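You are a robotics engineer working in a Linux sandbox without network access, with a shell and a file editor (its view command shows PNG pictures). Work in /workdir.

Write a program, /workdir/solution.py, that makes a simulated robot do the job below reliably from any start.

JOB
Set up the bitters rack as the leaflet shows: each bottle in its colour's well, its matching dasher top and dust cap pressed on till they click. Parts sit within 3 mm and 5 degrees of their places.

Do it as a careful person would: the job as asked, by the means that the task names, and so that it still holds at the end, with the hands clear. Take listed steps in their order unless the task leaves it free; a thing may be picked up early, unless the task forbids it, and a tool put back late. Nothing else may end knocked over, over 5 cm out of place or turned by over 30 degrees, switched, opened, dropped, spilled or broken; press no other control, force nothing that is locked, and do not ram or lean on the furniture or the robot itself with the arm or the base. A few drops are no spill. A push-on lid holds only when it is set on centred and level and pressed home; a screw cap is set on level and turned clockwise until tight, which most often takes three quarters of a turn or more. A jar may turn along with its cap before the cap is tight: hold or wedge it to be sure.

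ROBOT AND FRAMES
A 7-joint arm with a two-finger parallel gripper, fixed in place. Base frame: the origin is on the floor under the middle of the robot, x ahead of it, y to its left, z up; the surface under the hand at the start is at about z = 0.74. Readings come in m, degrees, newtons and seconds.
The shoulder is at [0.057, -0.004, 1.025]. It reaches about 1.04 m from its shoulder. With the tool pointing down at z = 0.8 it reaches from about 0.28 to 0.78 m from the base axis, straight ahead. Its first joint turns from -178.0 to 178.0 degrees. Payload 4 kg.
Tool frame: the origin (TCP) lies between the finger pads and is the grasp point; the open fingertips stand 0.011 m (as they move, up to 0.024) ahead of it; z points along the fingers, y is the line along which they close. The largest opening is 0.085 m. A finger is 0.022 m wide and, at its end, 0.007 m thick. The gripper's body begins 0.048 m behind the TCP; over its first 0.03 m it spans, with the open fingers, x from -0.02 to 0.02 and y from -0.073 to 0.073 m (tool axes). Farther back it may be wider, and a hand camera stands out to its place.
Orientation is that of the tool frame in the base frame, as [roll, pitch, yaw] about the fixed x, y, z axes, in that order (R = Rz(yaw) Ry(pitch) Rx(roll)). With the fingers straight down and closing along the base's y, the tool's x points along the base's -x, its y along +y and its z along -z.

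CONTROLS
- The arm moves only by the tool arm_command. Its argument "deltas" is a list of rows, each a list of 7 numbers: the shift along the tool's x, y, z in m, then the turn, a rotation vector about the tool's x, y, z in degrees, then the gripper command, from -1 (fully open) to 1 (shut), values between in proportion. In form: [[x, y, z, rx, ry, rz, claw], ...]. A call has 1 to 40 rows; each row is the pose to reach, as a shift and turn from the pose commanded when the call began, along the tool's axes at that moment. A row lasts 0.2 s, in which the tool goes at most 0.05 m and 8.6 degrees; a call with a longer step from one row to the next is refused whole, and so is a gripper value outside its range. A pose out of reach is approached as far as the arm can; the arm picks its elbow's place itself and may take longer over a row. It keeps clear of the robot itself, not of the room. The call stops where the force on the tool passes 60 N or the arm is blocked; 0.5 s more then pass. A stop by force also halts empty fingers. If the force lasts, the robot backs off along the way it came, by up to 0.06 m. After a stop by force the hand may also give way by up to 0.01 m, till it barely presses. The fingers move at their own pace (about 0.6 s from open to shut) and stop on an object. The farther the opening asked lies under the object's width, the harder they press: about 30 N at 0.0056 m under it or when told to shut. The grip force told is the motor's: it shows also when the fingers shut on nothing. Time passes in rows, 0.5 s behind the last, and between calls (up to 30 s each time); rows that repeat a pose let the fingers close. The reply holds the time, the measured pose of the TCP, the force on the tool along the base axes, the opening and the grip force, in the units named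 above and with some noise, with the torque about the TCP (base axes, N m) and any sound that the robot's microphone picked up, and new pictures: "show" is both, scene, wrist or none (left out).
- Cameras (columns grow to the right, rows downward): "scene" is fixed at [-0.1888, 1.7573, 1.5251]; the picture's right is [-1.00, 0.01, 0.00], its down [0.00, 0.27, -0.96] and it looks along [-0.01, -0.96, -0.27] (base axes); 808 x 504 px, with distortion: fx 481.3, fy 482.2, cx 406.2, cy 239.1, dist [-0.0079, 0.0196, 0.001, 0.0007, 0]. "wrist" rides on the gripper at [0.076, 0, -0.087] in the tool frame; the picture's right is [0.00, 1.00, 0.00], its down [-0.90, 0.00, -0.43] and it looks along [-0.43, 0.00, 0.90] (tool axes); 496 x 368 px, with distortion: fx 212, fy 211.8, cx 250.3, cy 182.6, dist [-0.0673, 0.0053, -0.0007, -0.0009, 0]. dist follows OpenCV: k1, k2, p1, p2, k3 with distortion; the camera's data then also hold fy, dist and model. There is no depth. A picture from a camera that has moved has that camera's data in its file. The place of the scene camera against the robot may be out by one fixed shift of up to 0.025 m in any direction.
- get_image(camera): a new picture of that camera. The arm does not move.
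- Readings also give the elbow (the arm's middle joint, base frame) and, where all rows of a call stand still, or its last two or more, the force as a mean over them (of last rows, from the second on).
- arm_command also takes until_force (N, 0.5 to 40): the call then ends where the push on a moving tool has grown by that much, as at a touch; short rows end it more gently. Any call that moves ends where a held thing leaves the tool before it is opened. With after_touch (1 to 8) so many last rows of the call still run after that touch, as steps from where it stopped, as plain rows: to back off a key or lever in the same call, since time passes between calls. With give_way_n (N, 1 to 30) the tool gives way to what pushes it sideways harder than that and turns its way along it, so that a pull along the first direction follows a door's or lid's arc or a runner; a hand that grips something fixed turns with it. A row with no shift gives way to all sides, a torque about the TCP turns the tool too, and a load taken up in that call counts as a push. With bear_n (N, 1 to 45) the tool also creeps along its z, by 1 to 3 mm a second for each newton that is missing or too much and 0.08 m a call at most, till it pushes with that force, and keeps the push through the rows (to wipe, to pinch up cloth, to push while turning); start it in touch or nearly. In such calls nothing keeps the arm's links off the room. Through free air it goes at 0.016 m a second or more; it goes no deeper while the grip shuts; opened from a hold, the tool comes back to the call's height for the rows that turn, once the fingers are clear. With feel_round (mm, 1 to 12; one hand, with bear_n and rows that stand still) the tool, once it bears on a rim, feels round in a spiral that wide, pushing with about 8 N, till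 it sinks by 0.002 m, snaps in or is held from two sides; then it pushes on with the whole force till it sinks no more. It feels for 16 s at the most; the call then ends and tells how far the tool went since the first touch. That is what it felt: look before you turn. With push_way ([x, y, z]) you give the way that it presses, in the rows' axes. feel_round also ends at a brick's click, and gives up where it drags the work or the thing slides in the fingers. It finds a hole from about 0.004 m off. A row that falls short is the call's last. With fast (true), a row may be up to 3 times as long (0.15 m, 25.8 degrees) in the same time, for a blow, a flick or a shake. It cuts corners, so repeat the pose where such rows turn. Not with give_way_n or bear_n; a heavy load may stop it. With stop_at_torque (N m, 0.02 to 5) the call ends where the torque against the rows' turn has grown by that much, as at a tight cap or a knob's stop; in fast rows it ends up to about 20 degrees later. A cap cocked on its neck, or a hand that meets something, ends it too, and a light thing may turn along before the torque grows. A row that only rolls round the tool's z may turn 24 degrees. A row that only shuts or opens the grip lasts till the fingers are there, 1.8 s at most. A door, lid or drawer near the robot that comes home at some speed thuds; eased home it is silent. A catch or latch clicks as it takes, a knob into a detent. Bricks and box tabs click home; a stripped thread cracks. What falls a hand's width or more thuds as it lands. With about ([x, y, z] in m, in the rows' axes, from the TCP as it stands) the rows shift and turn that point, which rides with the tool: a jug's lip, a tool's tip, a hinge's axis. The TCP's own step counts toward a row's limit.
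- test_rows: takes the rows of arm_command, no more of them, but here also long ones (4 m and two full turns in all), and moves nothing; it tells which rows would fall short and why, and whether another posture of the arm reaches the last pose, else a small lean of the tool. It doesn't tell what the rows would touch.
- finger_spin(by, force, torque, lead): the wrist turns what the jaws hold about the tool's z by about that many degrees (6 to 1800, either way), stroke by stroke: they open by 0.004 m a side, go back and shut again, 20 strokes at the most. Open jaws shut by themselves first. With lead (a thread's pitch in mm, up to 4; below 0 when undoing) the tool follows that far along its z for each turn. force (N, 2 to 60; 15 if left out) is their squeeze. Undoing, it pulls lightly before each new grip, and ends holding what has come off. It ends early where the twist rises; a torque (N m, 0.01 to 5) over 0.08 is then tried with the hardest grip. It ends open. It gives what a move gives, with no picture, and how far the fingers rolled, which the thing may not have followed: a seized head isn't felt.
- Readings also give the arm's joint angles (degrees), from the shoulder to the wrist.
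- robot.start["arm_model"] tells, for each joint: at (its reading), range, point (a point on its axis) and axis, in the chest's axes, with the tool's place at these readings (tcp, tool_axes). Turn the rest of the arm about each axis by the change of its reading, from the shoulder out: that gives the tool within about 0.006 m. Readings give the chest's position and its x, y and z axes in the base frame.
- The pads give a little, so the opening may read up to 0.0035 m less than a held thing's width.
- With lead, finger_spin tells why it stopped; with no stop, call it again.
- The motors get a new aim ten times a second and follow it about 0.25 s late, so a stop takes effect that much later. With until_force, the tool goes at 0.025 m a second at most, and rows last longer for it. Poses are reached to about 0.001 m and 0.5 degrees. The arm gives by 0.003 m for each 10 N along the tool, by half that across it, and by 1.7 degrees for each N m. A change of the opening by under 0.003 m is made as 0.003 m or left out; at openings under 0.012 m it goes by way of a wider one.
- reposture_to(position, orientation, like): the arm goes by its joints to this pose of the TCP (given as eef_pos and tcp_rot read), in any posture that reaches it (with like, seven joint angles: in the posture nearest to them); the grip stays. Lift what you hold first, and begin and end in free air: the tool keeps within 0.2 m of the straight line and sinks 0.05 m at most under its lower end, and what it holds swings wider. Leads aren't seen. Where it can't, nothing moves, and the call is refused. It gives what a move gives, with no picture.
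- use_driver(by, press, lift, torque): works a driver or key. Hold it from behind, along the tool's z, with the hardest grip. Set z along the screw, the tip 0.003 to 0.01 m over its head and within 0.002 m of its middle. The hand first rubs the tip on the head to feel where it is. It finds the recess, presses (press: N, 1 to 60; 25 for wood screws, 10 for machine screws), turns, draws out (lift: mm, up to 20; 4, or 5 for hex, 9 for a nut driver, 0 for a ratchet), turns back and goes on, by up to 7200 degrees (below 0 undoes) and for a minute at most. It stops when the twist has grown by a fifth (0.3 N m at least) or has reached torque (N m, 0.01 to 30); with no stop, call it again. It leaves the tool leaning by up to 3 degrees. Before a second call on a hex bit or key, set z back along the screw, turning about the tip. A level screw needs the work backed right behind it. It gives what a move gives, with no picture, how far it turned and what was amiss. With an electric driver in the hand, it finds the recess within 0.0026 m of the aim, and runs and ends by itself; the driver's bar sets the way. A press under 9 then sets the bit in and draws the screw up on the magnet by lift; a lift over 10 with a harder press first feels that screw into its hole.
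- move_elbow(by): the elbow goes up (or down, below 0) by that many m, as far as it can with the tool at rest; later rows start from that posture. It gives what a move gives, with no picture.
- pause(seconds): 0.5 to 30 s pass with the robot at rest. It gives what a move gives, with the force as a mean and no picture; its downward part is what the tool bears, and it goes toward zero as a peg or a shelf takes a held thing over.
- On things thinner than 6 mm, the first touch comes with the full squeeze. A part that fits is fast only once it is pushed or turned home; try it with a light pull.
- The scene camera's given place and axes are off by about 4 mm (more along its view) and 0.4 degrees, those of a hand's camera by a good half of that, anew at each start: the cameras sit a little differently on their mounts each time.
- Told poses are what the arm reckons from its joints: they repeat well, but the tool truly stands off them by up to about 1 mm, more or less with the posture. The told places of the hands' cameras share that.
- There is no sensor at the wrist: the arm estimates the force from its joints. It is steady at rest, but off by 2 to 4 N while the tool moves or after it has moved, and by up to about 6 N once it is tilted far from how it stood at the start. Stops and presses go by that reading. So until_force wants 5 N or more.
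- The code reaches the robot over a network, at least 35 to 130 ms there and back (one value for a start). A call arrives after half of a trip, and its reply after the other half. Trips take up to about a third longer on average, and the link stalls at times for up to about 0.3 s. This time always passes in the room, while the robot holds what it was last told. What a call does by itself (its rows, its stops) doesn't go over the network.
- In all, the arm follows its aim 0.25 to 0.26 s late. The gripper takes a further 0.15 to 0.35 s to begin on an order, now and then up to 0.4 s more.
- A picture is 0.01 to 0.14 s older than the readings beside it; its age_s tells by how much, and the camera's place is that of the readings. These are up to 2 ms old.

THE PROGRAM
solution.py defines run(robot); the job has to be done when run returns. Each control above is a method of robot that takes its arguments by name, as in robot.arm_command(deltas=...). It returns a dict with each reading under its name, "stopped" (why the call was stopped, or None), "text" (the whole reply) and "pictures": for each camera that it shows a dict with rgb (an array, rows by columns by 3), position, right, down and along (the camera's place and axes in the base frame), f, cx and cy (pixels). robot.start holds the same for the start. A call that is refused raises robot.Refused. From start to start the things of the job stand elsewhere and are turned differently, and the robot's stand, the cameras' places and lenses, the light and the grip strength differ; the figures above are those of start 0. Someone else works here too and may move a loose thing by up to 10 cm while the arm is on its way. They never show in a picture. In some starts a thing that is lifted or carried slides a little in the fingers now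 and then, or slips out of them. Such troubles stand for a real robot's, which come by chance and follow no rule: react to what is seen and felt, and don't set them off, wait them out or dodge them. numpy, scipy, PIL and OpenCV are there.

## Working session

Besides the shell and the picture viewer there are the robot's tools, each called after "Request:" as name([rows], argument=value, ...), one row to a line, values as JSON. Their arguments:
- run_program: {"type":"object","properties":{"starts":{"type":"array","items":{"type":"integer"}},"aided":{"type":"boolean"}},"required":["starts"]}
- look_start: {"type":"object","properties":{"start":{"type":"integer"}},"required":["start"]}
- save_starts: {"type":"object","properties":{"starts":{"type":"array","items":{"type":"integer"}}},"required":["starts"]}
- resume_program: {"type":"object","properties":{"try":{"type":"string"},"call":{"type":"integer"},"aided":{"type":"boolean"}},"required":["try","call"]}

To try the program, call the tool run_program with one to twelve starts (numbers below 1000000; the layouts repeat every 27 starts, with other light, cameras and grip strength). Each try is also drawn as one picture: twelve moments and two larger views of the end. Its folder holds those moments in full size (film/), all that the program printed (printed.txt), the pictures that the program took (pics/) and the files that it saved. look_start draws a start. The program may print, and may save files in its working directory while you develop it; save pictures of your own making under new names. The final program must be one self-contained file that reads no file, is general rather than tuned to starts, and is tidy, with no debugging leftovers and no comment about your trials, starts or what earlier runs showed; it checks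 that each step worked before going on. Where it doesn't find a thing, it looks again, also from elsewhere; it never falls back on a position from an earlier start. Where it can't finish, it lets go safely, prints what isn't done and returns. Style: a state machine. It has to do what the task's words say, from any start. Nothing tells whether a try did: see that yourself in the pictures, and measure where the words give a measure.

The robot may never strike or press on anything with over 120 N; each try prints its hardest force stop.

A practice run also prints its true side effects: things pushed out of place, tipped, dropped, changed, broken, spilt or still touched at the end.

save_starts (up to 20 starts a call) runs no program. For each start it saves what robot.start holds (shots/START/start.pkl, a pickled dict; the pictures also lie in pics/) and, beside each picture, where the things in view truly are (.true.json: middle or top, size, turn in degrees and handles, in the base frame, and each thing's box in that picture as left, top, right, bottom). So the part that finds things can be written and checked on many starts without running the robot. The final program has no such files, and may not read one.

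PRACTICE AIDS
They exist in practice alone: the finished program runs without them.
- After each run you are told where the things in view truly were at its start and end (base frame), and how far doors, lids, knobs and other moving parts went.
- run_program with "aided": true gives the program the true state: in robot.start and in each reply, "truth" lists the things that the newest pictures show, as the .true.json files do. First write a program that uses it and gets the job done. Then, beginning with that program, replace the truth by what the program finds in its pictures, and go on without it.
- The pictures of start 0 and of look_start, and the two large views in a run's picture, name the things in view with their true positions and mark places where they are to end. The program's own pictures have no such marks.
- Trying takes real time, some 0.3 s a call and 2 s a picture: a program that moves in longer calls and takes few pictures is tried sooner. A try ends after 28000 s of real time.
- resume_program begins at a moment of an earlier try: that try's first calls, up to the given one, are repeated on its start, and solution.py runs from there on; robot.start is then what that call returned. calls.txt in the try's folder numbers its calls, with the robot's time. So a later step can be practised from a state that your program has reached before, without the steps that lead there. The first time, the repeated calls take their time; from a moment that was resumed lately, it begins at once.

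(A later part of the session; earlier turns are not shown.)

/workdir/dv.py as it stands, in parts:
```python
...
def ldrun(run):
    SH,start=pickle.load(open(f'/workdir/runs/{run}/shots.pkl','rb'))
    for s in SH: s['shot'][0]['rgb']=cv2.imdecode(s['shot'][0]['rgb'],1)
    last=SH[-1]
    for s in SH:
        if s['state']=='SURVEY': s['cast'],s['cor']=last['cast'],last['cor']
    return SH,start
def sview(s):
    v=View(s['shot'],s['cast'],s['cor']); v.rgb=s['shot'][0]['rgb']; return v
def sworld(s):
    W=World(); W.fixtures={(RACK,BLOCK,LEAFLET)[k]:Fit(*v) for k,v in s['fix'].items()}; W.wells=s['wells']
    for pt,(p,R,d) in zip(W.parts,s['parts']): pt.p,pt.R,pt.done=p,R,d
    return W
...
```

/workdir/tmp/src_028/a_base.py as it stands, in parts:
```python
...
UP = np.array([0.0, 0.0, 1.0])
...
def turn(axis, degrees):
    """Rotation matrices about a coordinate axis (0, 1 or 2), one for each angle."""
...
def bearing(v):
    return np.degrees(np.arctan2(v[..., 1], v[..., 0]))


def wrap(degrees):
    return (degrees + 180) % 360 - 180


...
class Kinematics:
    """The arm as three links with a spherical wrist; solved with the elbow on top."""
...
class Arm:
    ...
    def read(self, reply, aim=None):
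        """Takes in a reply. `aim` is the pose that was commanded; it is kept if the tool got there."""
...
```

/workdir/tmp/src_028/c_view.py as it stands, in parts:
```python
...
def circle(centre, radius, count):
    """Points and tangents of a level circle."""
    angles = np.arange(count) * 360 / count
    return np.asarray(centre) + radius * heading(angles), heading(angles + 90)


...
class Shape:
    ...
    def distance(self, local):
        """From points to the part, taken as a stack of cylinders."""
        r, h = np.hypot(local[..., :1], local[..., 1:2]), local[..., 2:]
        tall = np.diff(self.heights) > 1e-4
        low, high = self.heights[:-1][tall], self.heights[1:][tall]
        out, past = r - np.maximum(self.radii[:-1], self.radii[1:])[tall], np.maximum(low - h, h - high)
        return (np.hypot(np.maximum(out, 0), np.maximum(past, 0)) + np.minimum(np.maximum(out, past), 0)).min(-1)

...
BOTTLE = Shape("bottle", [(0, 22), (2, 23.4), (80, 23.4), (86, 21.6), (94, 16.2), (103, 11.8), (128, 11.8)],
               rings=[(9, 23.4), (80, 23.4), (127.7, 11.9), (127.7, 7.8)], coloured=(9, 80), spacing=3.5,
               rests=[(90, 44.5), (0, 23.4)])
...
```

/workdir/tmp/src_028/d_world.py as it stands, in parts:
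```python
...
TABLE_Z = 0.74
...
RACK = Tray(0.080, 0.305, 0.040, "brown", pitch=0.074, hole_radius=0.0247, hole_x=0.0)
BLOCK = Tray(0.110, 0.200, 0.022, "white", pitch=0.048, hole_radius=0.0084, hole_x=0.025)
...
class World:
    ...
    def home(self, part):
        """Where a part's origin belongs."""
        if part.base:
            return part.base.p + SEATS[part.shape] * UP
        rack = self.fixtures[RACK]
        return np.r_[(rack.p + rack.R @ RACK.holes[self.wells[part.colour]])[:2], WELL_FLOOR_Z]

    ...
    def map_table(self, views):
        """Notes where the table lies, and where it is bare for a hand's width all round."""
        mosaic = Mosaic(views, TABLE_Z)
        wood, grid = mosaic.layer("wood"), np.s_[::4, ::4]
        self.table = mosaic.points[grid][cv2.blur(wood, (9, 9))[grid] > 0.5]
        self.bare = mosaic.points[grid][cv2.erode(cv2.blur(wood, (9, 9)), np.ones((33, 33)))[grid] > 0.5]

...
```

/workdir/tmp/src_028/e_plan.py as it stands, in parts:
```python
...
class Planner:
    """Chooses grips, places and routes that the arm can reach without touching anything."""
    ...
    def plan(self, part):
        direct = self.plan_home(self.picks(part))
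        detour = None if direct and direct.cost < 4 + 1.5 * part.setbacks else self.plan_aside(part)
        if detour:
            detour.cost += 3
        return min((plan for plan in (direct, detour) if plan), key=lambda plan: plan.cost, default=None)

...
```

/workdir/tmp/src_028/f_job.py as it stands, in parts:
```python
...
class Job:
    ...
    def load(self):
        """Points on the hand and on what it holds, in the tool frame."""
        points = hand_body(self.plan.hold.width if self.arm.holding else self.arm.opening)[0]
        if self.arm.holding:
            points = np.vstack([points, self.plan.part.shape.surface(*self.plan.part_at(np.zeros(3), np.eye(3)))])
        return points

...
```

Request:
run_program(starts=[59,60,61,62,63,64,65,66,67])

```text
start 59: the program ran to its end; ended at 706 s after 336 calls; force stops 0; side effects: none; picture: runs/028_start59/film.png
truly, at the start (base frame, m): bitters bottle middle [0.859, 0.202, 0.804], turned 48.0 degrees; bitters bottle middle [0.68, 0.409, 0.804], turned 48.0 degrees; bitters bottle middle [0.536, 0.09, 0.804], turned -55.0 degrees; bitters bottle middle [0.549, 0.168, 0.804], turned 85.0 degrees; dasher top middle [0.743, -0.181, 0.756], turned 168.0 degrees; dust cap middle [0.59, -0.276, 0.777], turned -90.0 degrees; dasher top middle [0.508, -0.152, 0.753], turned 95.0 degrees; dust cap middle [0.59, -0.324, 0.777], turned -90.0 degrees; dasher top middle [0.541, -0.436, 0.753], turned 9.0 degrees; dust cap middle [0.59, -0.372, 0.777], turned -90.0 degrees; dasher top middle [0.495, -0.23, 0.753], turned -126.0 degrees; dust cap middle [0.59, -0.228, 0.777], turned -90.0 degrees
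truly, at the end (base frame, m): bitters bottle middle [0.681, 0.121, 0.814], turned 63.0 degrees; bitters bottle middle [0.68, 0.047, 0.814], turned -12.0 degrees; bitters bottle middle [0.68, -0.027, 0.814], turned -55.0 degrees; bitters bottle middle [0.681, -0.101, 0.814], turned 86.0 degrees; dasher top middle [0.681, 0.121, 0.888], turned 154.0 degrees; dust cap middle [0.681, 0.121, 0.905], turned -83.0 degrees; dasher top middle [0.68, 0.047, 0.888], turned 169.0 degrees; dust cap middle [0.68, 0.047, 0.905], turned -90.0 degrees; dasher top middle [0.68, -0.027, 0.888], turned -149.0 degrees; dust cap middle [0.68, -0.027, 0.905], turned -90.0 degrees; dasher top middle [0.681, -0.101, 0.888], turned -56.0 degrees; dust cap middle [0.681, -0.101, 0.905], turned -92.0 degrees; drying block middle [0.62, -0.3, 0.756], turned -90.0 degrees; leaflet middle [0.893, -0.282, 0.873], turned -91.0 degrees
The rack is set up.
cpu 180 lose purpleT in APPROACH; APPROACH>CHOOSE@113; refused@144

start 60: the program ran to its end; ended at 822 s after 378 calls; force stops 0; side effects: none; picture: runs/028_start60/film.png
truly, at the start (base frame, m): bitters bottle middle [0.425, 0.091, 0.804], turned -9.0 degrees; bitters bottle middle [0.506, 0.205, 0.804], turned -23.0 degrees; bitters bottle middle [0.801, 0.196, 0.804], turned 64.0 degrees; bitters bottle middle [0.633, 0.483, 0.804], turned 25.0 degrees; dasher top middle [0.622, -0.02, 0.756], turned -112.0 degrees; dust cap middle [0.473, -0.209, 0.777], turned -80.0 degrees; dasher top middle [0.478, -0.392, 0.753], turned -169.0 degrees; dust cap middle [0.481, -0.257, 0.777], turned -80.0 degrees; dasher top middle [0.655, -0.155, 0.753], turned 73.0 degrees; dust cap middle [0.49, -0.304, 0.777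], turned -80.0 degrees; dasher top middle [0.58, -0.429, 0.753], turned 163.0 degrees; dust cap middle [0.464, -0.162, 0.777], turned -80.0 degrees; drying block middle [0.507, -0.228, 0.756], turned -80.0 degrees
truly, at the end (base frame, m): bitters bottle middle [0.68, 0.121, 0.814], turned -8.0 degrees; bitters bottle middle [0.681, 0.047, 0.814], turned -18.0 degrees; bitters bottle middle [0.679, -0.027, 0.814], turned 62.0 degrees; bitters bottle middle [0.68, -0.101, 0.814], turned -57.0 degrees; dasher top middle [0.68, 0.121, 0.888], turned 97.0 degrees; dust cap middle [0.68, 0.121, 0.905], turned -84.0 degrees; dasher top middle [0.681, 0.047, 0.888], turned 158.0 degrees; dust cap middle [0.681, 0.047, 0.905], turned -84.0 degrees; dasher top middle [0.679, -0.027, 0.888], turned -140.0 degrees; dust cap middle [0.679, -0.027, 0.905], turned -65.0 degrees; dasher top middle [0.68, -0.101, 0.888], turned -119.0 degrees; dust cap middle [0.68, -0.101, 0.905], turned -78.0 degrees; drying block middle [0.506, -0.228, 0.756], turned -80.0 degrees
The rack is set up.
cpu 199 aside yellowT; aside orangeT; refused@254

start 61: the program ran to its end; ended at 654 s after 320 calls; force stops 0; side effects: none; picture: runs/028_start61/film.png
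truly, at the start (base frame, m): bitters bottle middle [0.581, 0.084, 0.804], turned -101.0 degrees; bitters bottle middle [0.583, 0.195, 0.804], turned -167.0 degrees; bitters bottle middle [0.401, -0.152, 0.804], turned -18.0 degrees; bitters bottle middle [0.379, -0.057, 0.804], turned 163.0 degrees; dasher top middle [0.745, -0.077, 0.756], turned -95.0 degrees; dust cap middle [0.576, -0.463, 0.777], turned -101.0 degrees; dasher top middle [0.509, -0.333, 0.753], turned 20.0 degrees; dust cap middle [0.567, -0.51, 0.777], turned -101.0 degrees; dasher top middle [0.652, -0.351, 0.753], turned 44.0 degrees; dust cap middle [0.558, -0.557, 0.777], turned -101.0 degrees; dasher top middle [0.346, -0.539, 0.753], turned -171.0 degrees; dust cap middle [0.585, -0.415, 0.777], turned -101.0 degrees
truly, at the end (base frame, m): bitters bottle middle [0.629, -0.03, 0.814], turned -104.0 degrees; bitters bottle middle [0.63, -0.103, 0.814], turned -167.0 degrees; bitters bottle middle [0.63, -0.178, 0.814], turned -18.0 degrees; bitters bottle middle [0.629, -0.251, 0.814], turned 103.0 degrees; dasher top middle [0.629, -0.03, 0.888], turned -86.0 degrees; dust cap middle [0.629, -0.03, 0.905], turned -88.0 degrees; dasher top middle [0.63, -0.103, 0.888], turned -168.0 degrees; dust cap middle [0.63, -0.103, 0.905], turned -43.0 degrees; dasher top middle [0.63, -0.178, 0.888], turned -157.0 degrees; dust cap middle [0.63, -0.178, 0.905], turned -42.0 degrees; dasher top middle [0.629, -0.251, 0.888], turned -120.0 degrees; dust cap middle [0.629, -0.251, 0.905], turned -101.0 degrees
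The rack is set up.
cpu 173 refused@194

start 62: the program ran to its end; ended at 703 s after 342 calls; force stops 0; side effects: none; picture: runs/028_start62/film.png
truly, at the start (base frame, m): bitters bottle middle [0.78, 0.13, 0.804], turned 57.0 degrees; bitters bottle middle [0.499, 0.455, 0.804], turned -167.0 degrees; bitters bottle middle [0.532, 0.153, 0.804], turned -2.0 degrees; bitters bottle middle [0.708, 0.286, 0.804], turned 171.0 degrees; dasher top middle [0.569, 0.0, 0.755], turned -86.0 degrees; dust cap middle [0.479, -0.202, 0.777], turned -103.0 degrees; dasher top middle [0.41, 0.022, 0.753], turned -33.0 degrees; dust cap middle [0.469, -0.249, 0.777], turned -103.0 degrees; dasher top middle [0.621, -0.124, 0.753], turned -140.0 degrees; dust cap middle [0.458, -0.295, 0.777], turned -103.0 degrees; dasher top middle [0.634, -0.344, 0.753], turned 55.0 degrees; dust cap middle [0.49, -0.155, 0.777], turned -103.0 degrees
truly, at the end (base frame, m): bitters bottle middle [0.63, 0.171, 0.814], turned 42.0 degrees; bitters bottle middle [0.631, 0.097, 0.814], turned -167.0 degrees; bitters bottle middle [0.63, 0.024, 0.814], turned -2.0 degrees; bitters bottle middle [0.631, -0.051, 0.814], turned 171.0 degrees; dasher top middle [0.63, 0.171, 0.888], turned 179.0 degrees; dust cap middle [0.63, 0.171, 0.905], turned -86.0 degrees; dasher top middle [0.631, 0.097, 0.888], turned -150.0 degrees; dust cap middle [0.631, 0.097, 0.905], turned -88.0 degrees; dasher top middle [0.63, 0.024, 0.888], turned 150.0 degrees; dust cap middle [0.63, 0.024, 0.906], turned -103.0 degrees; dasher top middle [0.631, -0.051, 0.888], turned -149.0 degrees; dust cap middle [0.631, -0.051, 0.905], turned -118.0 degrees; drying block middle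 [0.503, -0.232, 0.756], turned -103.0 degrees; leaflet middle [0.804, -0.256, 0.873], turned -91.0 degrees
The rack is set up.
cpu 187 aside orangeT; refused@184; refused@186; refused@186

start 63: the program ran to its end; ended at 671 s after 320 calls; force stops 0; side effects: none; picture: runs/028_start63/film.png
truly, at the start (base frame, m): bitters bottle middle [0.465, 0.163, 0.804], turned -32.0 degrees; bitters bottle middle [0.855, 0.395, 0.804], turned 103.0 degrees; bitters bottle middle [0.674, 0.273, 0.804], turned -76.0 degrees; bitters bottle middle [0.746, 0.163, 0.804], turned 164.0 degrees; dasher top middle [0.679, -0.45, 0.756], turned 5.0 degrees; dust cap middle [0.534, -0.21, 0.777], turned -70.0 degrees; dasher top middle [0.572, 0.154, 0.753], turned -163.0 degrees; dust cap middle [0.55, -0.255, 0.777], turned -70.0 degrees; dasher top middle [0.5, -0.008, 0.753], turned -155.0 degrees; dust cap middle [0.566, -0.3, 0.777], turned -70.0 degrees; dasher top middle [0.727, -0.195, 0.753], turned 60.0 degrees; dust cap middle [0.518, -0.165, 0.777], turned -70.0 degrees; drying block middle [0.57, -0.223, 0.756], turned -70.0 degrees
truly, at the end (base frame, m): bitters bottle middle [0.681, 0.121, 0.814], turned -32.0 degrees; bitters bottle middle [0.681, 0.047, 0.814], turned 118.0 degrees; bitters bottle middle [0.68, -0.027, 0.814], turned -76.0 degrees; bitters bottle middle [0.68, -0.101, 0.814], turned 134.0 degrees; dasher top middle [0.681, 0.121, 0.888], turned 92.0 degrees; dust cap middle [0.681, 0.121, 0.905], turned -79.0 degrees; dasher top middle [0.681, 0.047, 0.888], turned -179.0 degrees; dust cap middle [0.681, 0.047, 0.905], turned -72.0 degrees; dasher top middle [0.68, -0.027, 0.888], turned -150.0 degrees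; dust cap middle [0.68, -0.027, 0.905], turned -77.0 degrees; dasher top middle [0.68, -0.101, 0.888], turned -165.0 degrees; dust cap middle [0.68, -0.101, 0.905], turned -71.0 degrees; drying block middle [0.57, -0.222, 0.756], turned -70.0 degrees
The rack is set up.
cpu 175

start 64: the program ran to its end; ended at 733 s after 343 calls; force stops 0; side effects: none; picture: runs/028_start64/film.png
truly, at the start (base frame, m): bitters bottle middle [0.854, -0.046, 0.804], turned 28.0 degrees; bitters bottle middle [0.567, 0.063, 0.804], turned 24.0 degrees; bitters bottle middle [0.842, 0.345, 0.804], turned 37.0 degrees; bitters bottle middle [0.703, 0.248, 0.804], turned 128.0 degrees; dasher top middle [0.662, -0.347, 0.756], turned -79.0 degrees; dust cap middle [0.52, -0.335, 0.777], turned -91.0 degrees; dasher top middle [0.777, -0.113, 0.753], turned 42.0 degrees; dust cap middle [0.519, -0.383, 0.777], turned -91.0 degrees; dasher top middle [0.569, -0.068, 0.753], turned -167.0 degrees; dust cap middle [0.517, -0.431, 0.777], turned -91.0 degrees; dasher top middle [0.556, -0.152, 0.753], turned -93.0 degrees; dust cap middle [0.521, -0.287, 0.777], turned -91.0 degrees; drying block middle [0.549, -0.36, 0.756], turned -91.0 degrees
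truly, at the end (base frame, m): bitters bottle middle [0.68, 0.021, 0.814], turned 58.0 degrees; bitters bottle middle [0.681, -0.053, 0.814], turned 24.0 degrees; bitters bottle middle [0.68, -0.126, 0.814], turned -23.0 degrees; bitters bottle middle [0.68, -0.2, 0.814], turned 128.0 degrees; dasher top middle [0.68, 0.021, 0.888], turned -106.0 degrees; dust cap middle [0.68, 0.021, 0.905], turned -92.0 degrees; dasher top middle [0.681, -0.053, 0.888], turned -116.0 degrees; dust cap middle [0.681, -0.053, 0.905], turned -77.0 degrees; dasher top middle [0.68, -0.126, 0.888], turned -169.0 degrees; dust cap middle [0.68, -0.126, 0.905], turned -91.0 degrees; dasher top middle [0.68, -0.2, 0.888], turned -118.0 degrees; dust cap middle [0.68, -0.2, 0.905], turned -92.0 degrees
The rack is set up.
cpu 185 refused@170; refused@171; aside greenT

start 65: the program ran to its end; ended at 722 s after 345 calls; force stops 0; side effects: none; picture: runs/028_start65/film.png
truly, at the start (base frame, m): bitters bottle middle [0.825, 0.226, 0.804], turned -153.0 degrees; bitters bottle middle [0.566, 0.099, 0.804], turned 99.0 degrees; bitters bottle middle [0.637, 0.342, 0.804], turned -1.0 degrees; bitters bottle middle [0.387, 0.316, 0.804], turned 8.0 degrees; dust cap middle [0.575, -0.191, 0.777], turned -106.0 degrees; dasher top middle [0.455, -0.02, 0.753], turned -36.0 degrees; dust cap middle [0.562, -0.237, 0.777], turned -106.0 degrees; dasher top middle [0.54, -0.03, 0.753], turned -131.0 degrees; dust cap middle [0.549, -0.283, 0.777], turned -106.0 degrees; dust cap middle [0.588, -0.144, 0.777], turned -106.0 degrees
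truly, at the end (base frame, m): bitters bottle middle [0.63, 0.172, 0.814], turned 177.0 degrees; bitters bottle middle [0.63, 0.097, 0.814], turned 100.0 degrees; bitters bottle middle [0.631, 0.023, 0.814], turned -1.0 degrees; bitters bottle middle [0.63, -0.051, 0.814], turned 9.0 degrees; dasher top middle [0.63, 0.172, 0.888], turned 156.0 degrees; dust cap middle [0.63, 0.171, 0.906], turned -105.0 degrees; dasher top middle [0.63, 0.097, 0.888], turned -151.0 degrees; dust cap middle [0.63, 0.097, 0.905], turned -105.0 degrees; dasher top middle [0.631, 0.023, 0.888], turned -150.0 degrees; dust cap middle [0.631, 0.023, 0.906], turned -105.0 degrees; dasher top middle [0.63, -0.051, 0.888], turned -151.0 degrees; dust cap middle [0.63, -0.051, 0.905], turned -105.0 degrees; drying block middle [0.598, -0.222, 0.756], turned -106.0 degrees
The rack is set up.
cpu 197 refused@170; refused@172; refused@172; aside yellowT

start 66: the program ran to its end; ended at 667 s after 325 calls; force stops 0; side effects: none; picture: runs/028_start66/film.png
truly, at the start (base frame, m): bitters bottle middle [0.539, -0.022, 0.804], turned 177.0 degrees; bitters bottle middle [0.546, 0.313, 0.804], turned -98.0 degrees; bitters bottle middle [0.848, 0.195, 0.804], turned 41.0 degrees; bitters bottle middle [0.557, 0.085, 0.804], turned -19.0 degrees; dasher top middle [0.704, -0.329, 0.756], turned -93.0 degrees; dust cap middle [0.566, -0.312, 0.777], turned -89.0 degrees; dust cap middle [0.566, -0.36, 0.777], turned -89.0 degrees; dasher top middle [0.72, -0.228, 0.755], turned -68.0 degrees; dust cap middle [0.567, -0.408, 0.777], turned -89.0 degrees; dasher top middle [0.403, -0.115, 0.753], turned 12.0 degrees; dust cap middle [0.565, -0.264, 0.777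], turned -89.0 degrees
truly, at the end (base frame, m): bitters bottle middle [0.681, 0.071, 0.814], turned 177.0 degrees; bitters bottle middle [0.68, -0.003, 0.814], turned -97.0 degrees; bitters bottle middle [0.68, -0.077, 0.814], turned 12.0 degrees; bitters bottle middle [0.68, -0.151, 0.814], turned -19.0 degrees; dasher top middle [0.681, 0.071, 0.888], turned -75.0 degrees; dust cap middle [0.681, 0.071, 0.905], turned -93.0 degrees; dasher top middle [0.68, -0.003, 0.888], turned -165.0 degrees; dust cap middle [0.68, -0.003, 0.905], turned -75.0 degrees; dasher top middle [0.68, -0.077, 0.888], turned -155.0 degrees; dust cap middle [0.68, -0.077, 0.905], turned -91.0 degrees; dasher top middle [0.68, -0.151, 0.888], turned -133.0 degrees; dust cap middle [0.68, -0.151, 0.905], turned -89.0 degrees; drying block middle [0.596, -0.335, 0.756], turned -89.0 degrees
The rack is set up.
cpu 170 refused@140; refused@201

start 67: the program ran to its end; ended at 753 s after 356 calls; force stops 0; side effects: none; picture: runs/028_start67/film.png
truly, at the start (base frame, m): bitters bottle middle [0.658, 0.323, 0.804], turned -78.0 degrees; bitters bottle middle [0.848, 0.34, 0.804], turned 58.0 degrees; bitters bottle middle [0.714, 0.038, 0.804], turned -169.0 degrees; bitters bottle middle [0.592, 0.497, 0.804], turned -165.0 degrees; dasher top middle [0.656, -0.308, 0.756], turned 105.0 degrees; dust cap middle [0.452, -0.199, 0.777], turned -113.0 degrees; dasher top middle [0.512, -0.477, 0.753], turned 110.0 degrees; dust cap middle [0.433, -0.243, 0.777], turned -113.0 degrees; dasher top middle [0.795, 0.003, 0.753], turned 115.0 degrees; dust cap middle [0.415, -0.288, 0.777], turned -113.0 degrees; dasher top middle [0.424, -0.383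, 0.753], turned 161.0 degrees; dust cap middle [0.47, -0.155, 0.777], turned -113.0 degrees; drying block middle [0.47, -0.233, 0.756], turned -113.0 degrees
truly, at the end (base frame, m): bitters bottle middle [0.63, 0.121, 0.814], turned -77.0 degrees; bitters bottle middle [0.63, 0.048, 0.814], turned 13.0 degrees; bitters bottle middle [0.63, -0.027, 0.814], turned -168.0 degrees; bitters bottle middle [0.631, -0.101, 0.814], turned 105.0 degrees; dasher top middle [0.63, 0.121, 0.888], turned 110.0 degrees; dust cap middle [0.631, 0.122, 0.906], turned -112.0 degrees; dasher top middle [0.63, 0.048, 0.888], turned 166.0 degrees; dust cap middle [0.63, 0.048, 0.905], turned -98.0 degrees; dasher top middle [0.63, -0.027, 0.888], turned 139.0 degrees; dust cap middle [0.63, -0.027, 0.905], turned -117.0 degrees; dasher top middle [0.631, -0.101, 0.888], turned -104.0 degrees; dust cap middle [0.631, -0.1, 0.906], turned -113.0 degrees; drying block middle [0.47, -0.233, 0.756], turned -113.0 degrees
The rack is set up.
cpu 180 aside yellowT
```

Request:
run_program(starts=[68,69,70,71,72,73,74,75,76])

```text
start 68: the program ran to its end; ended at 699 s after 347 calls; force stops 0; side effects: none; picture: runs/029_start68/film.png
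truly, at the start (base frame, m): bitters bottle middle [0.462, 0.114, 0.804], turned 72.0 degrees; bitters bottle middle [0.446, -0.046, 0.804], turned 104.0 degrees; bitters bottle middle [0.661, 0.216, 0.804], turned -108.0 degrees; bitters bottle middle [0.511, 0.225, 0.804], turned -91.0 degrees; dasher top middle [0.515, -0.197, 0.756], turned -3.0 degrees; dust cap middle [0.551, -0.36, 0.777], turned -91.0 degrees; dust cap middle [0.55, -0.408, 0.777], turned -91.0 degrees; dasher top middle [0.43, -0.358, 0.753], turned 131.0 degrees; dust cap middle [0.552, -0.312, 0.777], turned -91.0 degrees
truly, at the end (base frame, m): bitters bottle middle [0.63, 0.021, 0.814], turned 72.0 degrees; bitters bottle middle [0.63, -0.053, 0.814], turned 105.0 degrees; bitters bottle middle [0.63, -0.127, 0.814], turned -167.0 degrees; bitters bottle middle [0.63, -0.201, 0.814], turned -95.0 degrees; dasher top middle [0.63, 0.021, 0.888], turned 105.0 degrees; dust cap middle [0.63, 0.021, 0.905], turned -96.0 degrees; dasher top middle [0.63, -0.053, 0.888], turned -149.0 degrees; dust cap middle [0.63, -0.053, 0.906], turned -91.0 degrees; dasher top middle [0.63, -0.127, 0.888], turned -26.0 degrees; dust cap middle [0.63, -0.127, 0.905], turned -92.0 degrees; dasher top middle [0.63, -0.201, 0.888], turned -118.0 degrees; dust cap middle [0.63, -0.201, 0.905], turned -91.0 degrees
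The rack is set up.
cpu 169 refused@186; refused@186; lose yellowT in APPROACH; APPROACH>CHOOSE@210

start 69: the program ran to its end; ended at 675 s after 320 calls; force stops 0; side effects: none; picture: runs/029_start69/film.png
truly, at the start (base frame, m): bitters bottle middle [0.673, -0.277, 0.804], turned -27.0 degrees; bitters bottle middle [0.821, -0.178, 0.804], turned 19.0 degrees; bitters bottle middle [0.713, -0.179, 0.804], turned 28.0 degrees; bitters bottle middle [0.438, -0.293, 0.804], turned -166.0 degrees; dasher top middle [0.361, -0.462, 0.756], turned -56.0 degrees; dasher top middle [0.369, -0.613, 0.755], turned -111.0 degrees
truly, at the end (base frame, m): bitters bottle middle [0.567, -0.395, 0.814], turned -27.0 degrees; bitters bottle middle [0.515, -0.448, 0.814], turned -25.0 degrees; bitters bottle middle [0.462, -0.499, 0.814], turned 28.0 degrees; bitters bottle middle [0.41, -0.552, 0.814], turned -165.0 degrees; dasher top middle [0.567, -0.395, 0.888], turned 72.0 degrees; dust cap middle [0.567, -0.395, 0.905], turned -139.0 degrees; dasher top middle [0.515, -0.448, 0.888], turned 131.0 degrees; dust cap middle [0.515, -0.448, 0.905], turned -95.0 degrees; dasher top middle [0.462, -0.499, 0.888], turned 138.0 degrees; dust cap middle [0.462, -0.499, 0.905], turned -99.0 degrees; dasher top middle [0.41, -0.552, 0.888], turned -164.0 degrees; dust cap middle [0.41, -0.552, 0.905], turned -152.0 degrees
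The rack is set up.
cpu 154

start 70: the program ran to its end; ended at 652 s after 318 calls; force stops 0; side effects: none; picture: runs/029_start70/film.png
truly, at the start (base frame, m): bitters bottle middle [0.49, 0.077, 0.804], turned 158.0 degrees; bitters bottle middle [0.431, 0.348, 0.804], turned 127.0 degrees; bitters bottle middle [0.631, 0.195, 0.804], turned -12.0 degrees; bitters bottle middle [0.712, 0.275, 0.804], turned 141.0 degrees; dasher top middle [0.505, -0.148, 0.756], turned -55.0 degrees; dasher top middle [0.426, -0.237, 0.753], turned -146.0 degrees; dasher top middle [0.691, -0.401, 0.753], turned 121.0 degrees; dasher top middle [0.405, -0.375, 0.753], turned -178.0 degrees
truly, at the end (base frame, m): bitters bottle middle [0.63, 0.02, 0.814], turned 159.0 degrees; bitters bottle middle [0.631, -0.053, 0.814], turned 127.0 degrees; bitters bottle middle [0.63, -0.127, 0.814], turned -12.0 degrees; bitters bottle middle [0.63, -0.202, 0.814], turned 60.0 degrees; dasher top middle [0.63, 0.02, 0.888], turned -95.0 degrees; dust cap middle [0.63, 0.02, 0.905], turned -83.0 degrees; dasher top middle [0.631, -0.053, 0.888], turned -149.0 degrees; dust cap middle [0.631, -0.053, 0.906], turned -92.0 degrees; dasher top middle [0.63, -0.127, 0.888], turned -163.0 degrees; dust cap middle [0.63, -0.127, 0.905], turned -77.0 degrees; dasher top middle [0.63, -0.202, 0.888], turned -120.0 degrees; dust cap middle [0.631, -0.201, 0.906], turned -92.0 degrees; drying block middle [0.586, -0.369, 0.756], turned -92.0 degrees
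The rack is set up.
cpu 156 refused@166

start 71: the program ran to its end; ended at 712 s after 308 calls; force stops 0; side effects: none; picture: runs/029_start71/film.png
truly, at the start (base frame, m): bitters bottle middle [0.591, 0.021, 0.804], turned -50.0 degrees; bitters bottle middle [0.591, 0.493, 0.804], turned -135.0 degrees; bitters bottle middle [0.588, 0.405, 0.804], turned -47.0 degrees; bitters bottle middle [0.586, 0.234, 0.804], turned -16.0 degrees; dasher top middle [0.471, 0.061, 0.756], turned -67.0 degrees; dust cap middle [0.652, -0.244, 0.777], turned -87.0 degrees; dust cap middle [0.655, -0.292, 0.777], turned -87.0 degrees; dasher top middle [0.539, -0.182, 0.753], turned 123.0 degrees; dust cap middle [0.658, -0.339, 0.777], turned -87.0 degrees; dasher top middle [0.49, -0.288, 0.753], turned -97.0 degrees; dust cap middle [0.65, -0.196, 0.777], turned -87.0 degrees
truly, at the end (base frame, m): bitters bottle middle [0.681, 0.171, 0.814], turned -49.0 degrees; bitters bottle middle [0.68, 0.097, 0.814], turned 165.0 degrees; bitters bottle middle [0.68, 0.023, 0.814], turned -107.0 degrees; bitters bottle middle [0.681, -0.051, 0.814], turned -60.0 degrees; dasher top middle [0.681, 0.171, 0.888], turned 179.0 degrees; dust cap middle [0.681, 0.171, 0.905], turned -87.0 degrees; dasher top middle [0.735, -0.066, 0.753], turned 63.0 degrees; dust cap middle [0.655, -0.292, 0.777], turned -87.0 degrees; dasher top middle [0.68, 0.023, 0.888], turned -161.0 degrees; dust cap middle [0.68, 0.023, 0.905], turned -89.0 degrees; dasher top middle [0.681, -0.051, 0.888], turned -151.0 degrees; dust cap middle [0.681, -0.051, 0.905], turned -87.0 degrees
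Not done: green dasher top, green dust cap
cpu 188 aside greenT; APPROACH>CHOOSE@30; refused@147; aside yellowT; lose greenT in CHOOSE; CHOOSE>CHOOSE@224; lose greenT in CHOOSE; CHOOSE>CHOOSE@227; lose greenT in CHOOSE; CHOOSE>CHOOSE@228

start 72: the program ran to its end; ended at 663 s after 330 calls; force stops 0; side effects: none; picture: runs/029_start72/film.png
truly, at the start (base frame, m): bitters bottle middle [0.447, 0.156, 0.804], turned 161.0 degrees; bitters bottle middle [0.711, 0.356, 0.804], turned 2.0 degrees; bitters bottle middle [0.418, -0.047, 0.804], turned -56.0 degrees; bitters bottle middle [0.636, 0.205, 0.804], turned 78.0 degrees; dasher top middle [0.5, -0.171, 0.756], turned 13.0 degrees; dust cap middle [0.54, -0.326, 0.777], turned -90.0 degrees; dasher top middle [0.673, -0.25, 0.753], turned 87.0 degrees; dust cap middle [0.54, -0.374, 0.777], turned -90.0 degrees; dasher top middle [0.667, -0.375, 0.753], turned -110.0 degrees; dust cap middle [0.54, -0.422, 0.777], turned -90.0 degrees; dasher top middle [0.665, -0.486, 0.753], turned 13.0 degrees; dust cap middle [0.54, -0.278, 0.777], turned -90.0 degrees; drying block middle [0.57, -0.35, 0.756], turned -90.0 degrees
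truly, at the end (base frame, m): bitters bottle middle [0.631, 0.072, 0.814], turned 161.0 degrees; bitters bottle middle [0.63, -0.003, 0.814], turned -57.0 degrees; bitters bottle middle [0.63, -0.077, 0.814], turned -56.0 degrees; bitters bottle middle [0.63, -0.152, 0.814], turned 15.0 degrees; dasher top middle [0.631, 0.072, 0.888], turned -60.0 degrees; dust cap middle [0.631, 0.072, 0.905], turned -94.0 degrees; dasher top middle [0.63, -0.003, 0.888], turned -151.0 degrees; dust cap middle [0.63, -0.003, 0.905], turned -75.0 degrees; dasher top middle [0.63, -0.077, 0.888], turned -158.0 degrees; dust cap middle [0.63, -0.077, 0.905], turned -91.0 degrees; dasher top middle [0.63, -0.152, 0.888], turned -171.0 degrees; dust cap middle [0.63, -0.152, 0.905], turned -90.0 degrees; drying block middle [0.57, -0.35, 0.756], turned -90.0 degrees
The rack is set up.
cpu 154 refused@207

start 73: the program ran to its end; ended at 768 s after 373 calls; force stops 0; side effects: none; picture: runs/029_start73/film.png
truly, at the start (base frame, m): bitters bottle middle [0.676, 0.438, 0.804], turned 101.0 degrees; bitters bottle middle [0.399, 0.058, 0.804], turned -156.0 degrees; bitters bottle middle [0.569, 0.45, 0.804], turned -65.0 degrees; bitters bottle middle [0.767, 0.19, 0.804], turned -109.0 degrees; dasher top middle [0.73, -0.049, 0.756], turned -69.0 degrees; dust cap middle [0.424, -0.089, 0.777], turned -110.0 degrees; dasher top middle [0.692, 0.145, 0.753], turned -128.0 degrees; dust cap middle [0.408, -0.134, 0.777], turned -110.0 degrees; dasher top middle [0.716, -0.252, 0.753], turned 40.0 degrees; dust cap middle [0.391, -0.179, 0.777], turned -110.0 degrees; dasher top middle [0.505, -0.181, 0.753], turned 23.0 degrees; dust cap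 middle [0.441, -0.044, 0.777], turned -110.0 degrees; drying block middle [0.444, -0.122, 0.756], turned -110.0 degrees
truly, at the end (base frame, m): bitters bottle middle [0.631, 0.17, 0.814], turned 71.0 degrees; bitters bottle middle [0.631, 0.098, 0.814], turned -156.0 degrees; bitters bottle middle [0.629, 0.023, 0.814], turned -140.0 degrees; bitters bottle middle [0.63, -0.05, 0.814], turned -94.0 degrees; dasher top middle [0.631, 0.17, 0.888], turned 151.0 degrees; dust cap middle [0.631, 0.171, 0.906], turned -106.0 degrees; dasher top middle [0.631, 0.098, 0.888], turned 179.0 degrees; dust cap middle [0.631, 0.098, 0.905], turned -110.0 degrees; dasher top middle [0.629, 0.023, 0.888], turned 151.0 degrees; dust cap middle [0.629, 0.023, 0.905], turned -110.0 degrees; dasher top middle [0.63, -0.05, 0.888], turned 59.0 degrees; dust cap middle [0.63, -0.05, 0.905], turned -116.0 degrees; drying block middle [0.444, -0.122, 0.756], turned -110.0 degrees
The rack is set up.
cpu 180 aside greenT; APPROACH>CHOOSE@31; aside greenT; refused@140; refused@170; aside purpleT

start 74: the program ran to its end; ended at 678 s after 333 calls; force stops 0; side effects: none; picture: runs/029_start74/film.png
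truly, at the start (base frame, m): bitters bottle middle [0.584, 0.285, 0.804], turned 131.0 degrees; bitters bottle middle [0.566, 0.015, 0.804], turned 8.0 degrees; bitters bottle middle [0.507, 0.177, 0.804], turned 95.0 degrees; bitters bottle middle [0.329, 0.204, 0.804], turned -10.0 degrees; dasher top middle [0.411, -0.109, 0.756], turned 34.0 degrees; dust cap middle [0.534, -0.303, 0.777], turned -94.0 degrees; dust cap middle [0.531, -0.351, 0.777], turned -94.0 degrees; dasher top middle [0.496, -0.131, 0.753], turned 146.0 degrees; dasher top middle [0.703, -0.254, 0.753], turned 38.0 degrees; dust cap middle [0.538, -0.255, 0.777], turned -94.0 degrees
truly, at the end (base frame, m): bitters bottle middle [0.631, 0.071, 0.814], turned 101.0 degrees; bitters bottle middle [0.63, -0.002, 0.814], turned 9.0 degrees; bitters bottle middle [0.63, -0.077, 0.814], turned 95.0 degrees; bitters bottle middle [0.63, -0.151, 0.814], turned -10.0 degrees; dasher top middle [0.631, 0.071, 0.888], turned 107.0 degrees; dust cap middle [0.631, 0.071, 0.905], turned -95.0 degrees; dasher top middle [0.63, -0.002, 0.888], turned 164.0 degrees; dust cap middle [0.63, -0.002, 0.905], turned -94.0 degrees; dasher top middle [0.63, -0.077, 0.888], turned -180.0 degrees; dust cap middle [0.63, -0.077, 0.905], turned -81.0 degrees; dasher top middle [0.63, -0.151, 0.888], turned -164.0 degrees; dust cap middle [0.63, -0.151, 0.905], turned -95.0 degrees; drying block middle [0.562, -0.33, 0.756], turned -94.0 degrees
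The rack is set up.
cpu 166 aside greenT

start 75: the program ran to its end; ended at 732 s after 358 calls; force stops 0; side effects: none; picture: runs/029_start75/film.png
truly, at the start (base frame, m): bitters bottle middle [0.511, 0.111, 0.804], turned -41.0 degrees; bitters bottle middle [0.7, 0.469, 0.804], turned -90.0 degrees; bitters bottle middle [0.796, 0.135, 0.804], turned -10.0 degrees; bitters bottle middle [0.85, 0.234, 0.804], turned 88.0 degrees; dasher top middle [0.497, -0.085, 0.756], turned -73.0 degrees; dust cap middle [0.525, -0.251, 0.777], turned -99.0 degrees; dasher top middle [0.694, -0.064, 0.753], turned -116.0 degrees; dasher top middle [0.355, -0.183, 0.753], turned 50.0 degrees; dust cap middle [0.533, -0.204, 0.777], turned -99.0 degrees
truly, at the end (base frame, m): bitters bottle middle [0.631, 0.122, 0.814], turned -45.0 degrees; bitters bottle middle [0.629, 0.046, 0.814], turned -90.0 degrees; bitters bottle middle [0.63, -0.026, 0.814], turned 21.0 degrees; bitters bottle middle [0.629, -0.101, 0.814], turned 90.0 degrees; dasher top middle [0.631, 0.122, 0.888], turned 152.0 degrees; dust cap middle [0.631, 0.122, 0.905], turned -89.0 degrees; dasher top middle [0.629, 0.046, 0.888], turned -156.0 degrees; dust cap middle [0.629, 0.046, 0.905], turned -88.0 degrees; dasher top middle [0.63, -0.026, 0.888], turned 149.0 degrees; dust cap middle [0.63, -0.026, 0.905], turned -93.0 degrees; dasher top middle [0.629, -0.101, 0.888], turned -149.0 degrees; dust cap middle [0.629, -0.101, 0.905], turned -101.0 degrees; drying block middle [0.551, -0.28, 0.756], turned -99.0 degrees
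The rack is set up.
cpu 157 aside greenT; refused@177

start 76: the program ran to its end; ended at 652 s after 317 calls; force stops 0; side effects: none; picture: runs/029_start76/film.png
truly, at the start (base frame, m): bitters bottle middle [0.508, -0.015, 0.804], turned 1.0 degrees; bitters bottle middle [0.886, 0.05, 0.804], turned -110.0 degrees; bitters bottle middle [0.59, 0.181, 0.804], turned -93.0 degrees; bitters bottle middle [0.389, 0.116, 0.804], turned 157.0 degrees; dasher top middle [0.573, -0.218, 0.756], turned -160.0 degrees; dust cap middle [0.62, -0.403, 0.777], turned -72.0 degrees; dasher top middle [0.506, -0.442, 0.753], turned -99.0 degrees; dust cap middle [0.634, -0.449, 0.777], turned -72.0 degrees; dasher top middle [0.421, -0.272, 0.753], turned -136.0 degrees; dust cap middle [0.649, -0.494, 0.777], turned -72.0 degrees; dasher top middle [0.516, -0.315, 0.753], turned 125.0 degrees; dust cap middle [0.605, -0.357, 0.777], turned -72.0 degrees
truly, at the end (base frame, m): bitters bottle middle [0.681, 0.021, 0.814], turned 0.0 degrees; bitters bottle middle [0.679, -0.053, 0.814], turned -140.0 degrees; bitters bottle middle [0.681, -0.127, 0.814], turned -93.0 degrees; bitters bottle middle [0.68, -0.202, 0.814], turned 171.0 degrees; dasher top middle [0.681, 0.021, 0.888], turned 139.0 degrees; dust cap middle [0.681, 0.021, 0.905], turned -74.0 degrees; dasher top middle [0.679, -0.053, 0.888], turned -165.0 degrees; dust cap middle [0.679, -0.053, 0.905], turned -11.0 degrees; dasher top middle [0.681, -0.127, 0.888], turned -166.0 degrees; dust cap middle [0.681, -0.127, 0.906], turned -58.0 degrees; dasher top middle [0.68, -0.202, 0.888], turned -164.0 degrees; dust cap middle [0.68, -0.202, 0.905], turned -74.0 degrees
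The rack is set up.
cpu 161
```

```bash
cd /workdir; grep -v "^    #" runs/029_start71/log.txt | cut -c1-200 | sed -n '1,75p' | grep -v "shot \|cpu"; echo ...; grep -v "^    #" runs/029_start71/log.txt | grep -n "plan \|LOSE\|SEARCH\|green dasher" | cut -c1-150
```

```text
SURVEY 
  route n25 sag 0.082 room 0.045
  route n25 sag 0.112 room 0.045
  cor [-0.0006, 0.0015, -0.0031, 0.0659, -0.1687, -0.1294] {'purple': np.int64(0), 'yellow': np.int64(1), 'green': np.int64(2), 'orange': np.int64(3)} {'Tray': ([0.685, -0.265, 0.762], 3.4), 'Leaflet'
   purple bottle [0.587, 0.236, 0.74] [0.0, 0.0, 1.0]
   purple dasher top [0.489, -0.292, 0.753] [0.09, 1.0, 0.0]
   purple dust cap [0.651, -0.196, 0.762] [0.0, 0.0, 1.0]
   yellow bottle [0.588, 0.406, 0.74] [0.0, 0.0, 1.0]
   yellow dasher top [0.538, -0.178, 0.753] [0.55, -0.84, 0.0]
   yellow dust cap [0.659, -0.34, 0.762] [0.0, 0.0, 1.0]
   green bottle [0.591, 0.494, 0.74] [0.0, 0.0, 1.0]
   green dasher top [0.738, -0.062, 0.753] [-0.43, -0.9, 0.0]
   green dust cap [0.656, -0.292, 0.762] [0.0, 0.0, 1.0]
   orange bottle [0.592, 0.022, 0.74] [0.0, 0.0, 1.0]
   orange dasher top [0.471, 0.058, 0.754] [0.09, 0.91, 0.41]
   orange dust cap [0.655, -0.243, 0.762] [0.0, 0.0, 1.0]
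CHOOSE 
  plan green dasher top cost 4.7 beta -90 w 0.012 open 0.026 spot [0.46, 0.2, 0.753]
APPROACH green dasher top
  route n25 sag 0.000 room 0.045
  observe True d[-2.0, -0.5, 0.0] a0.2 
CHOOSE 
  plan purple bottle cost 0.2 beta 0 w 0.0236 open 0.048 spot None
APPROACH purple bottle
  route n25 sag 0.000 room 0.026
  observe True d[-0.4, -1.2, 0.0] a0.0 
  observe True d[-0.1, 0.4, 0.0] a0.0 
GRASP purple bottle
CARRY purple bottle
  route n25 sag 0.000 room 0.045
ALIGN purple bottle
  fit bottle d[3.4, -3.9, -3.8] a1.5 e0.45 m0.73 
  fit bottle d[3.5, -3.9, -3.8] a1.6 e0.45 m0.72 
  grip True 
  fit tray d[0.9, -1.7, 0.0] a0.0 e0.56 m0.82 
  fit bottle d[3.6, -3.5, 0.3] a2.2 e0.46 m0.70 
  fit bottle d[3.6, -3.8, 2.4] a1.6 e0.47 m0.70 
  grip True 
  fit tray d[0.4, -0.5, 0.0] a0.0 e0.58 m0.79 
INSERT purple bottle
RELEASE purple bottle
VERIFY purple bottle
  fit bottle d[-1.9, 1.3, 0.0] a0.0 e0.50 m0.59 
CHOOSE 
  plan orange bottle cost 0.3 beta 0 w 0.0236 open 0.048 spot None
APPROACH orange bottle
...
23:   green dasher top [0.738, -0.062, 0.753] [-0.43, -0.9, 0.0]
30:  plan green dasher top cost 4.7 beta -90 w 0.012 open 0.026 spot [0.46, 0.2, 0.753]
32:APPROACH green dasher top
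38:  plan purple bottle cost 0.2 beta 0 w 0.0236 open 0.048 spot None
73:  plan orange bottle cost 0.3 beta 0 w 0.0236 open 0.048 spot None
103:  plan yellow bottle cost 0.3 beta 0 w 0.0236 open 0.048 spot None
132:  plan green bottle cost 0.6 beta 10 w 0.0236 open 0.048 spot None
162:  plan orange dasher top cost 0.6 beta 70 w 0.026 open 0.050 spot None
194:  plan purple dasher top cost 0.8 beta 70 w 0.026 open 0.050 spot None
227:  plan yellow dasher top cost 1.2 beta 70 w 0.026 open 0.050 spot None
242:  LOSE yellow dasher top [0.8, 0.124, 1.025]
246:SEARCH 
256:   green dasher top [0.736, -0.062, 0.753] [-0.43, -0.9, 0.0]
263:  plan yellow dasher top cost 5.3 beta 110 w 0.026 open 0.050 spot [0.5, 0.12, 0.753]
282:  plan yellow dasher top cost 0.9 beta 70 w 0.026 open 0.050 spot None
314:  LOSE green dasher top [0.736, -0.062, 0.753]
318:SEARCH 
328:   green dasher top [0.737, -0.062, 0.753] [-0.5, -0.87, 0.0]
335:  LOSE green dasher top [0.737, -0.062, 0.753]
339:SEARCH 
349:   green dasher top [0.738, -0.062, 0.753] [-0.46, -0.89, 0.0]
356:  LOSE green dasher top [0.738, -0.062, 0.753]
359:  plan purple dust cap cost 0.3 beta 0 w 0.016 open 0.040 spot None
390:  plan orange dust cap cost 0.5 beta 0 w 0.016 open 0.040 spot None
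421:  plan yellow dust cap cost 0.5 beta 0 w 0.016 open 0.040 spot None
461:EVENTS ['aside green dasher top', 'APPROACH>CHOOSE@30', 'refused@147', 'thud@175', 'CARRY>RECOVER@175', 'lose yellow dasher top in RECOVER', 'CHOO
```

View /workdir/runs/029_start71/film.png

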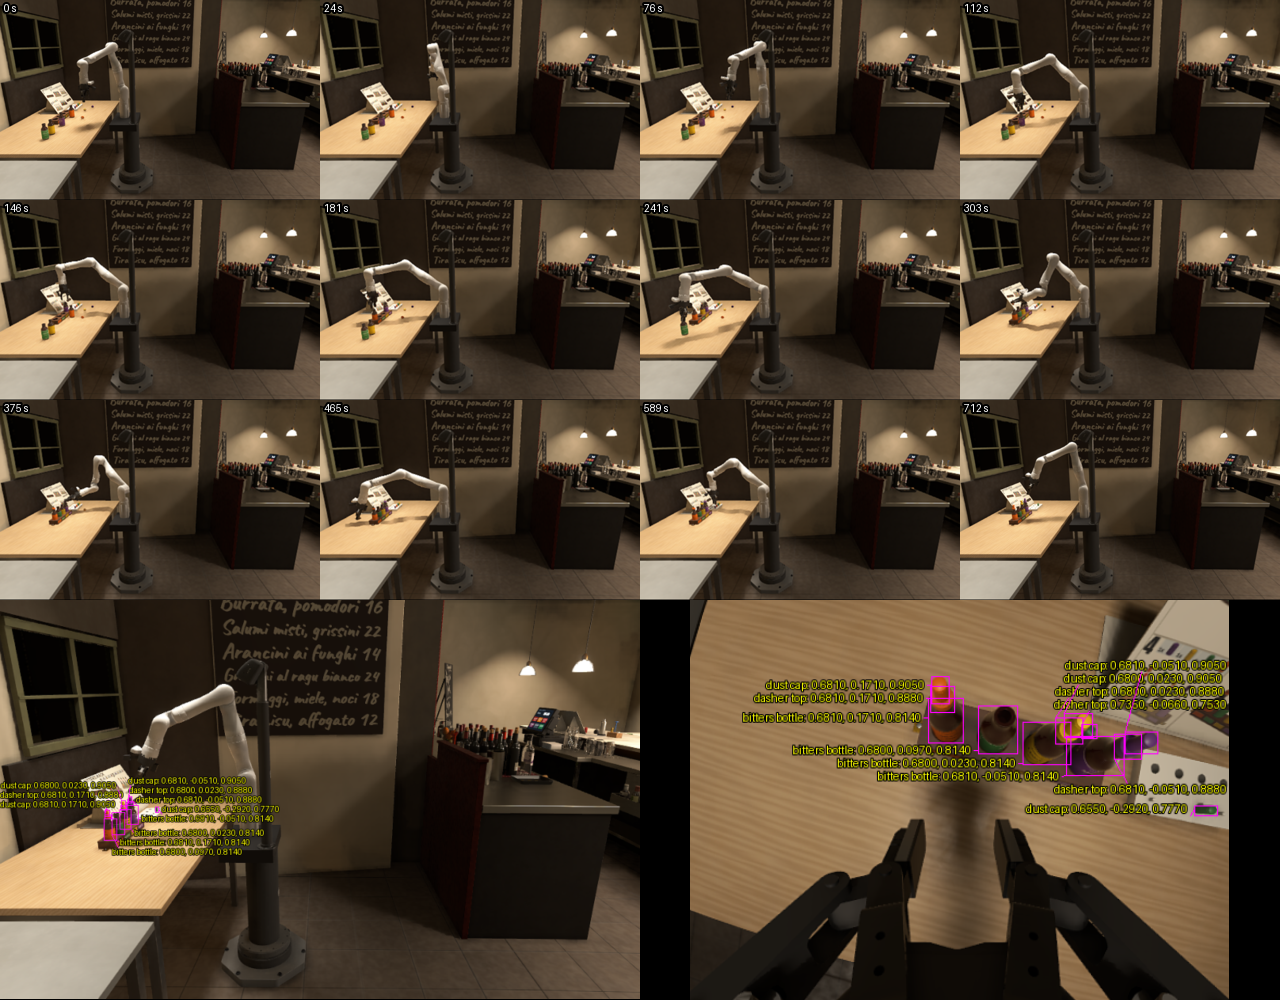

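```bash
cd /workdir; nproc; cat > t47.py <<'E'
import os; os.environ['OMP_NUM_THREADS']='1'; os.environ['OPENBLAS_NUM_THREADS']='1'
exec(open('dv.py').read())
cv2.setNumThreads(1)
from multiprocessing import Pool
RUNS=['029_start71','029_start73','029_start68','028_start60','028_start64','029_start69']
def world(run):
    f=f'tmp/w_{run}.pkl'
    if not os.path.exists(f):
        SH,start=ldrun(run); V=[sview(s) for s in SH if s['state']=='SURVEY']; s=[s for s in SH if s['state']!='SURVEY'][0]
        W=sworld(s); W.map_table(V); s=dict(s); s.pop('shot'); pickle.dump((s,start,W.table,W.bare),open(f,'wb'))
    s,start,t,b=pickle.load(open(f,'rb')); W=sworld(s); W.table,W.bare=t,b
    return W,Kinematics(start)
def case(a):
    kind,full,seed=a; rng=np.random.default_rng(seed); W,kin=world(RUNS[seed%len(RUNS)])
    part=W.parts[6+kind]
    if full:
        for p in W.parts:
            if p is not part and p.shape is BOTTLE: p.p,p.R,p.done=W.home(p),np.eye(3),True
    for _ in range(300):
        tray=RACK if rng.random()<0.75 else BLOCK; f=W.fixtures[tray]; i=rng.integers(len(tray.border)); out=f.R@tray.outward[i]; b=f.p+f.R@tray.border[i]
        rise,h=part.shape.rests[0 if kind==1 else 1]; skew=rng.uniform(-180,180) if rng.random()<.5 else rng.normal(0,15)+180*rng.integers(2)
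        R=turn(2,bearing(out)+90+skew)@turn(1,90-rise); gap=rng.uniform(-0.0005,0.003)
        S=np.vstack([circle(hh*UP,r,48)[0] for hh,r in zip(part.shape.heights,part.shape.radii)])@R.T-part.shape.coloured.mean()*R[:,2]
        m=np.r_[b[:2],TABLE_Z+h]+out*(gap-(S@out).min())
        part.p,part.R=m-part.shape.coloured.mean()*R[:,2],R
        if W.distance(S+m,[part,tray]).min()>0.003: break
    P=Planner(kin,W); t=time.process_time(); pl=P.plan(part); t=time.process_time()-t
    l=(m-f.p)@f.R
    return pl is not None,('rack' if tray is RACK else 'block'),np.round(l[:2],3).tolist(),round(float(wrap(2*skew)/2)),round(gap*1e3,1),seed,pl and round(pl.hold.width,4),t
if __name__=='__main__':
    for r in RUNS: world(r)
    N=int(sys.argv[1]); kinds=eval(sys.argv[2])
    with Pool(int(os.cpu_count())) as p:
        for kind,full in kinds:
            res=p.map(case,[(kind,full,s) for s in range(N)])
            bad=[r[1:6] for r in res if not r[0]]
            import collections
            print(['bottle','top','cap'][kind],'full' if full else 'empty',len(bad),'/',N,dict(collections.Counter(r[6] for r in res)),'cpu %.1f'%np.mean([r[7] for r in res]))
            if len(sys.argv)>3: print('  ',sorted(bad))
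E
time python3 t47.py 60 "[(1,0),(1,1),(2,1),(0,0),(0,1)]"
```

```text
2
top empty 1 / 60 {0.012: 44, 0.008: 4, 0.026: 10, 0.015: 1, None: 1} cpu 1.2
top full 5 / 60 {0.012: 43, 0.008: 4, 0.026: 8, None: 5} cpu 1.8
cap full 46 / 60 {None: 46, 0.03: 9, 0.016: 5} cpu 0.5
bottle empty 14 / 60 {None: 14, 0.0236: 6, 0.0468: 40} cpu 0.9
bottle full 15 / 60 {None: 15, 0.0236: 8, 0.0468: 37} cpu 1.4
real	3m17.147s
user	5m55.396s
sys	0m3.765s
```

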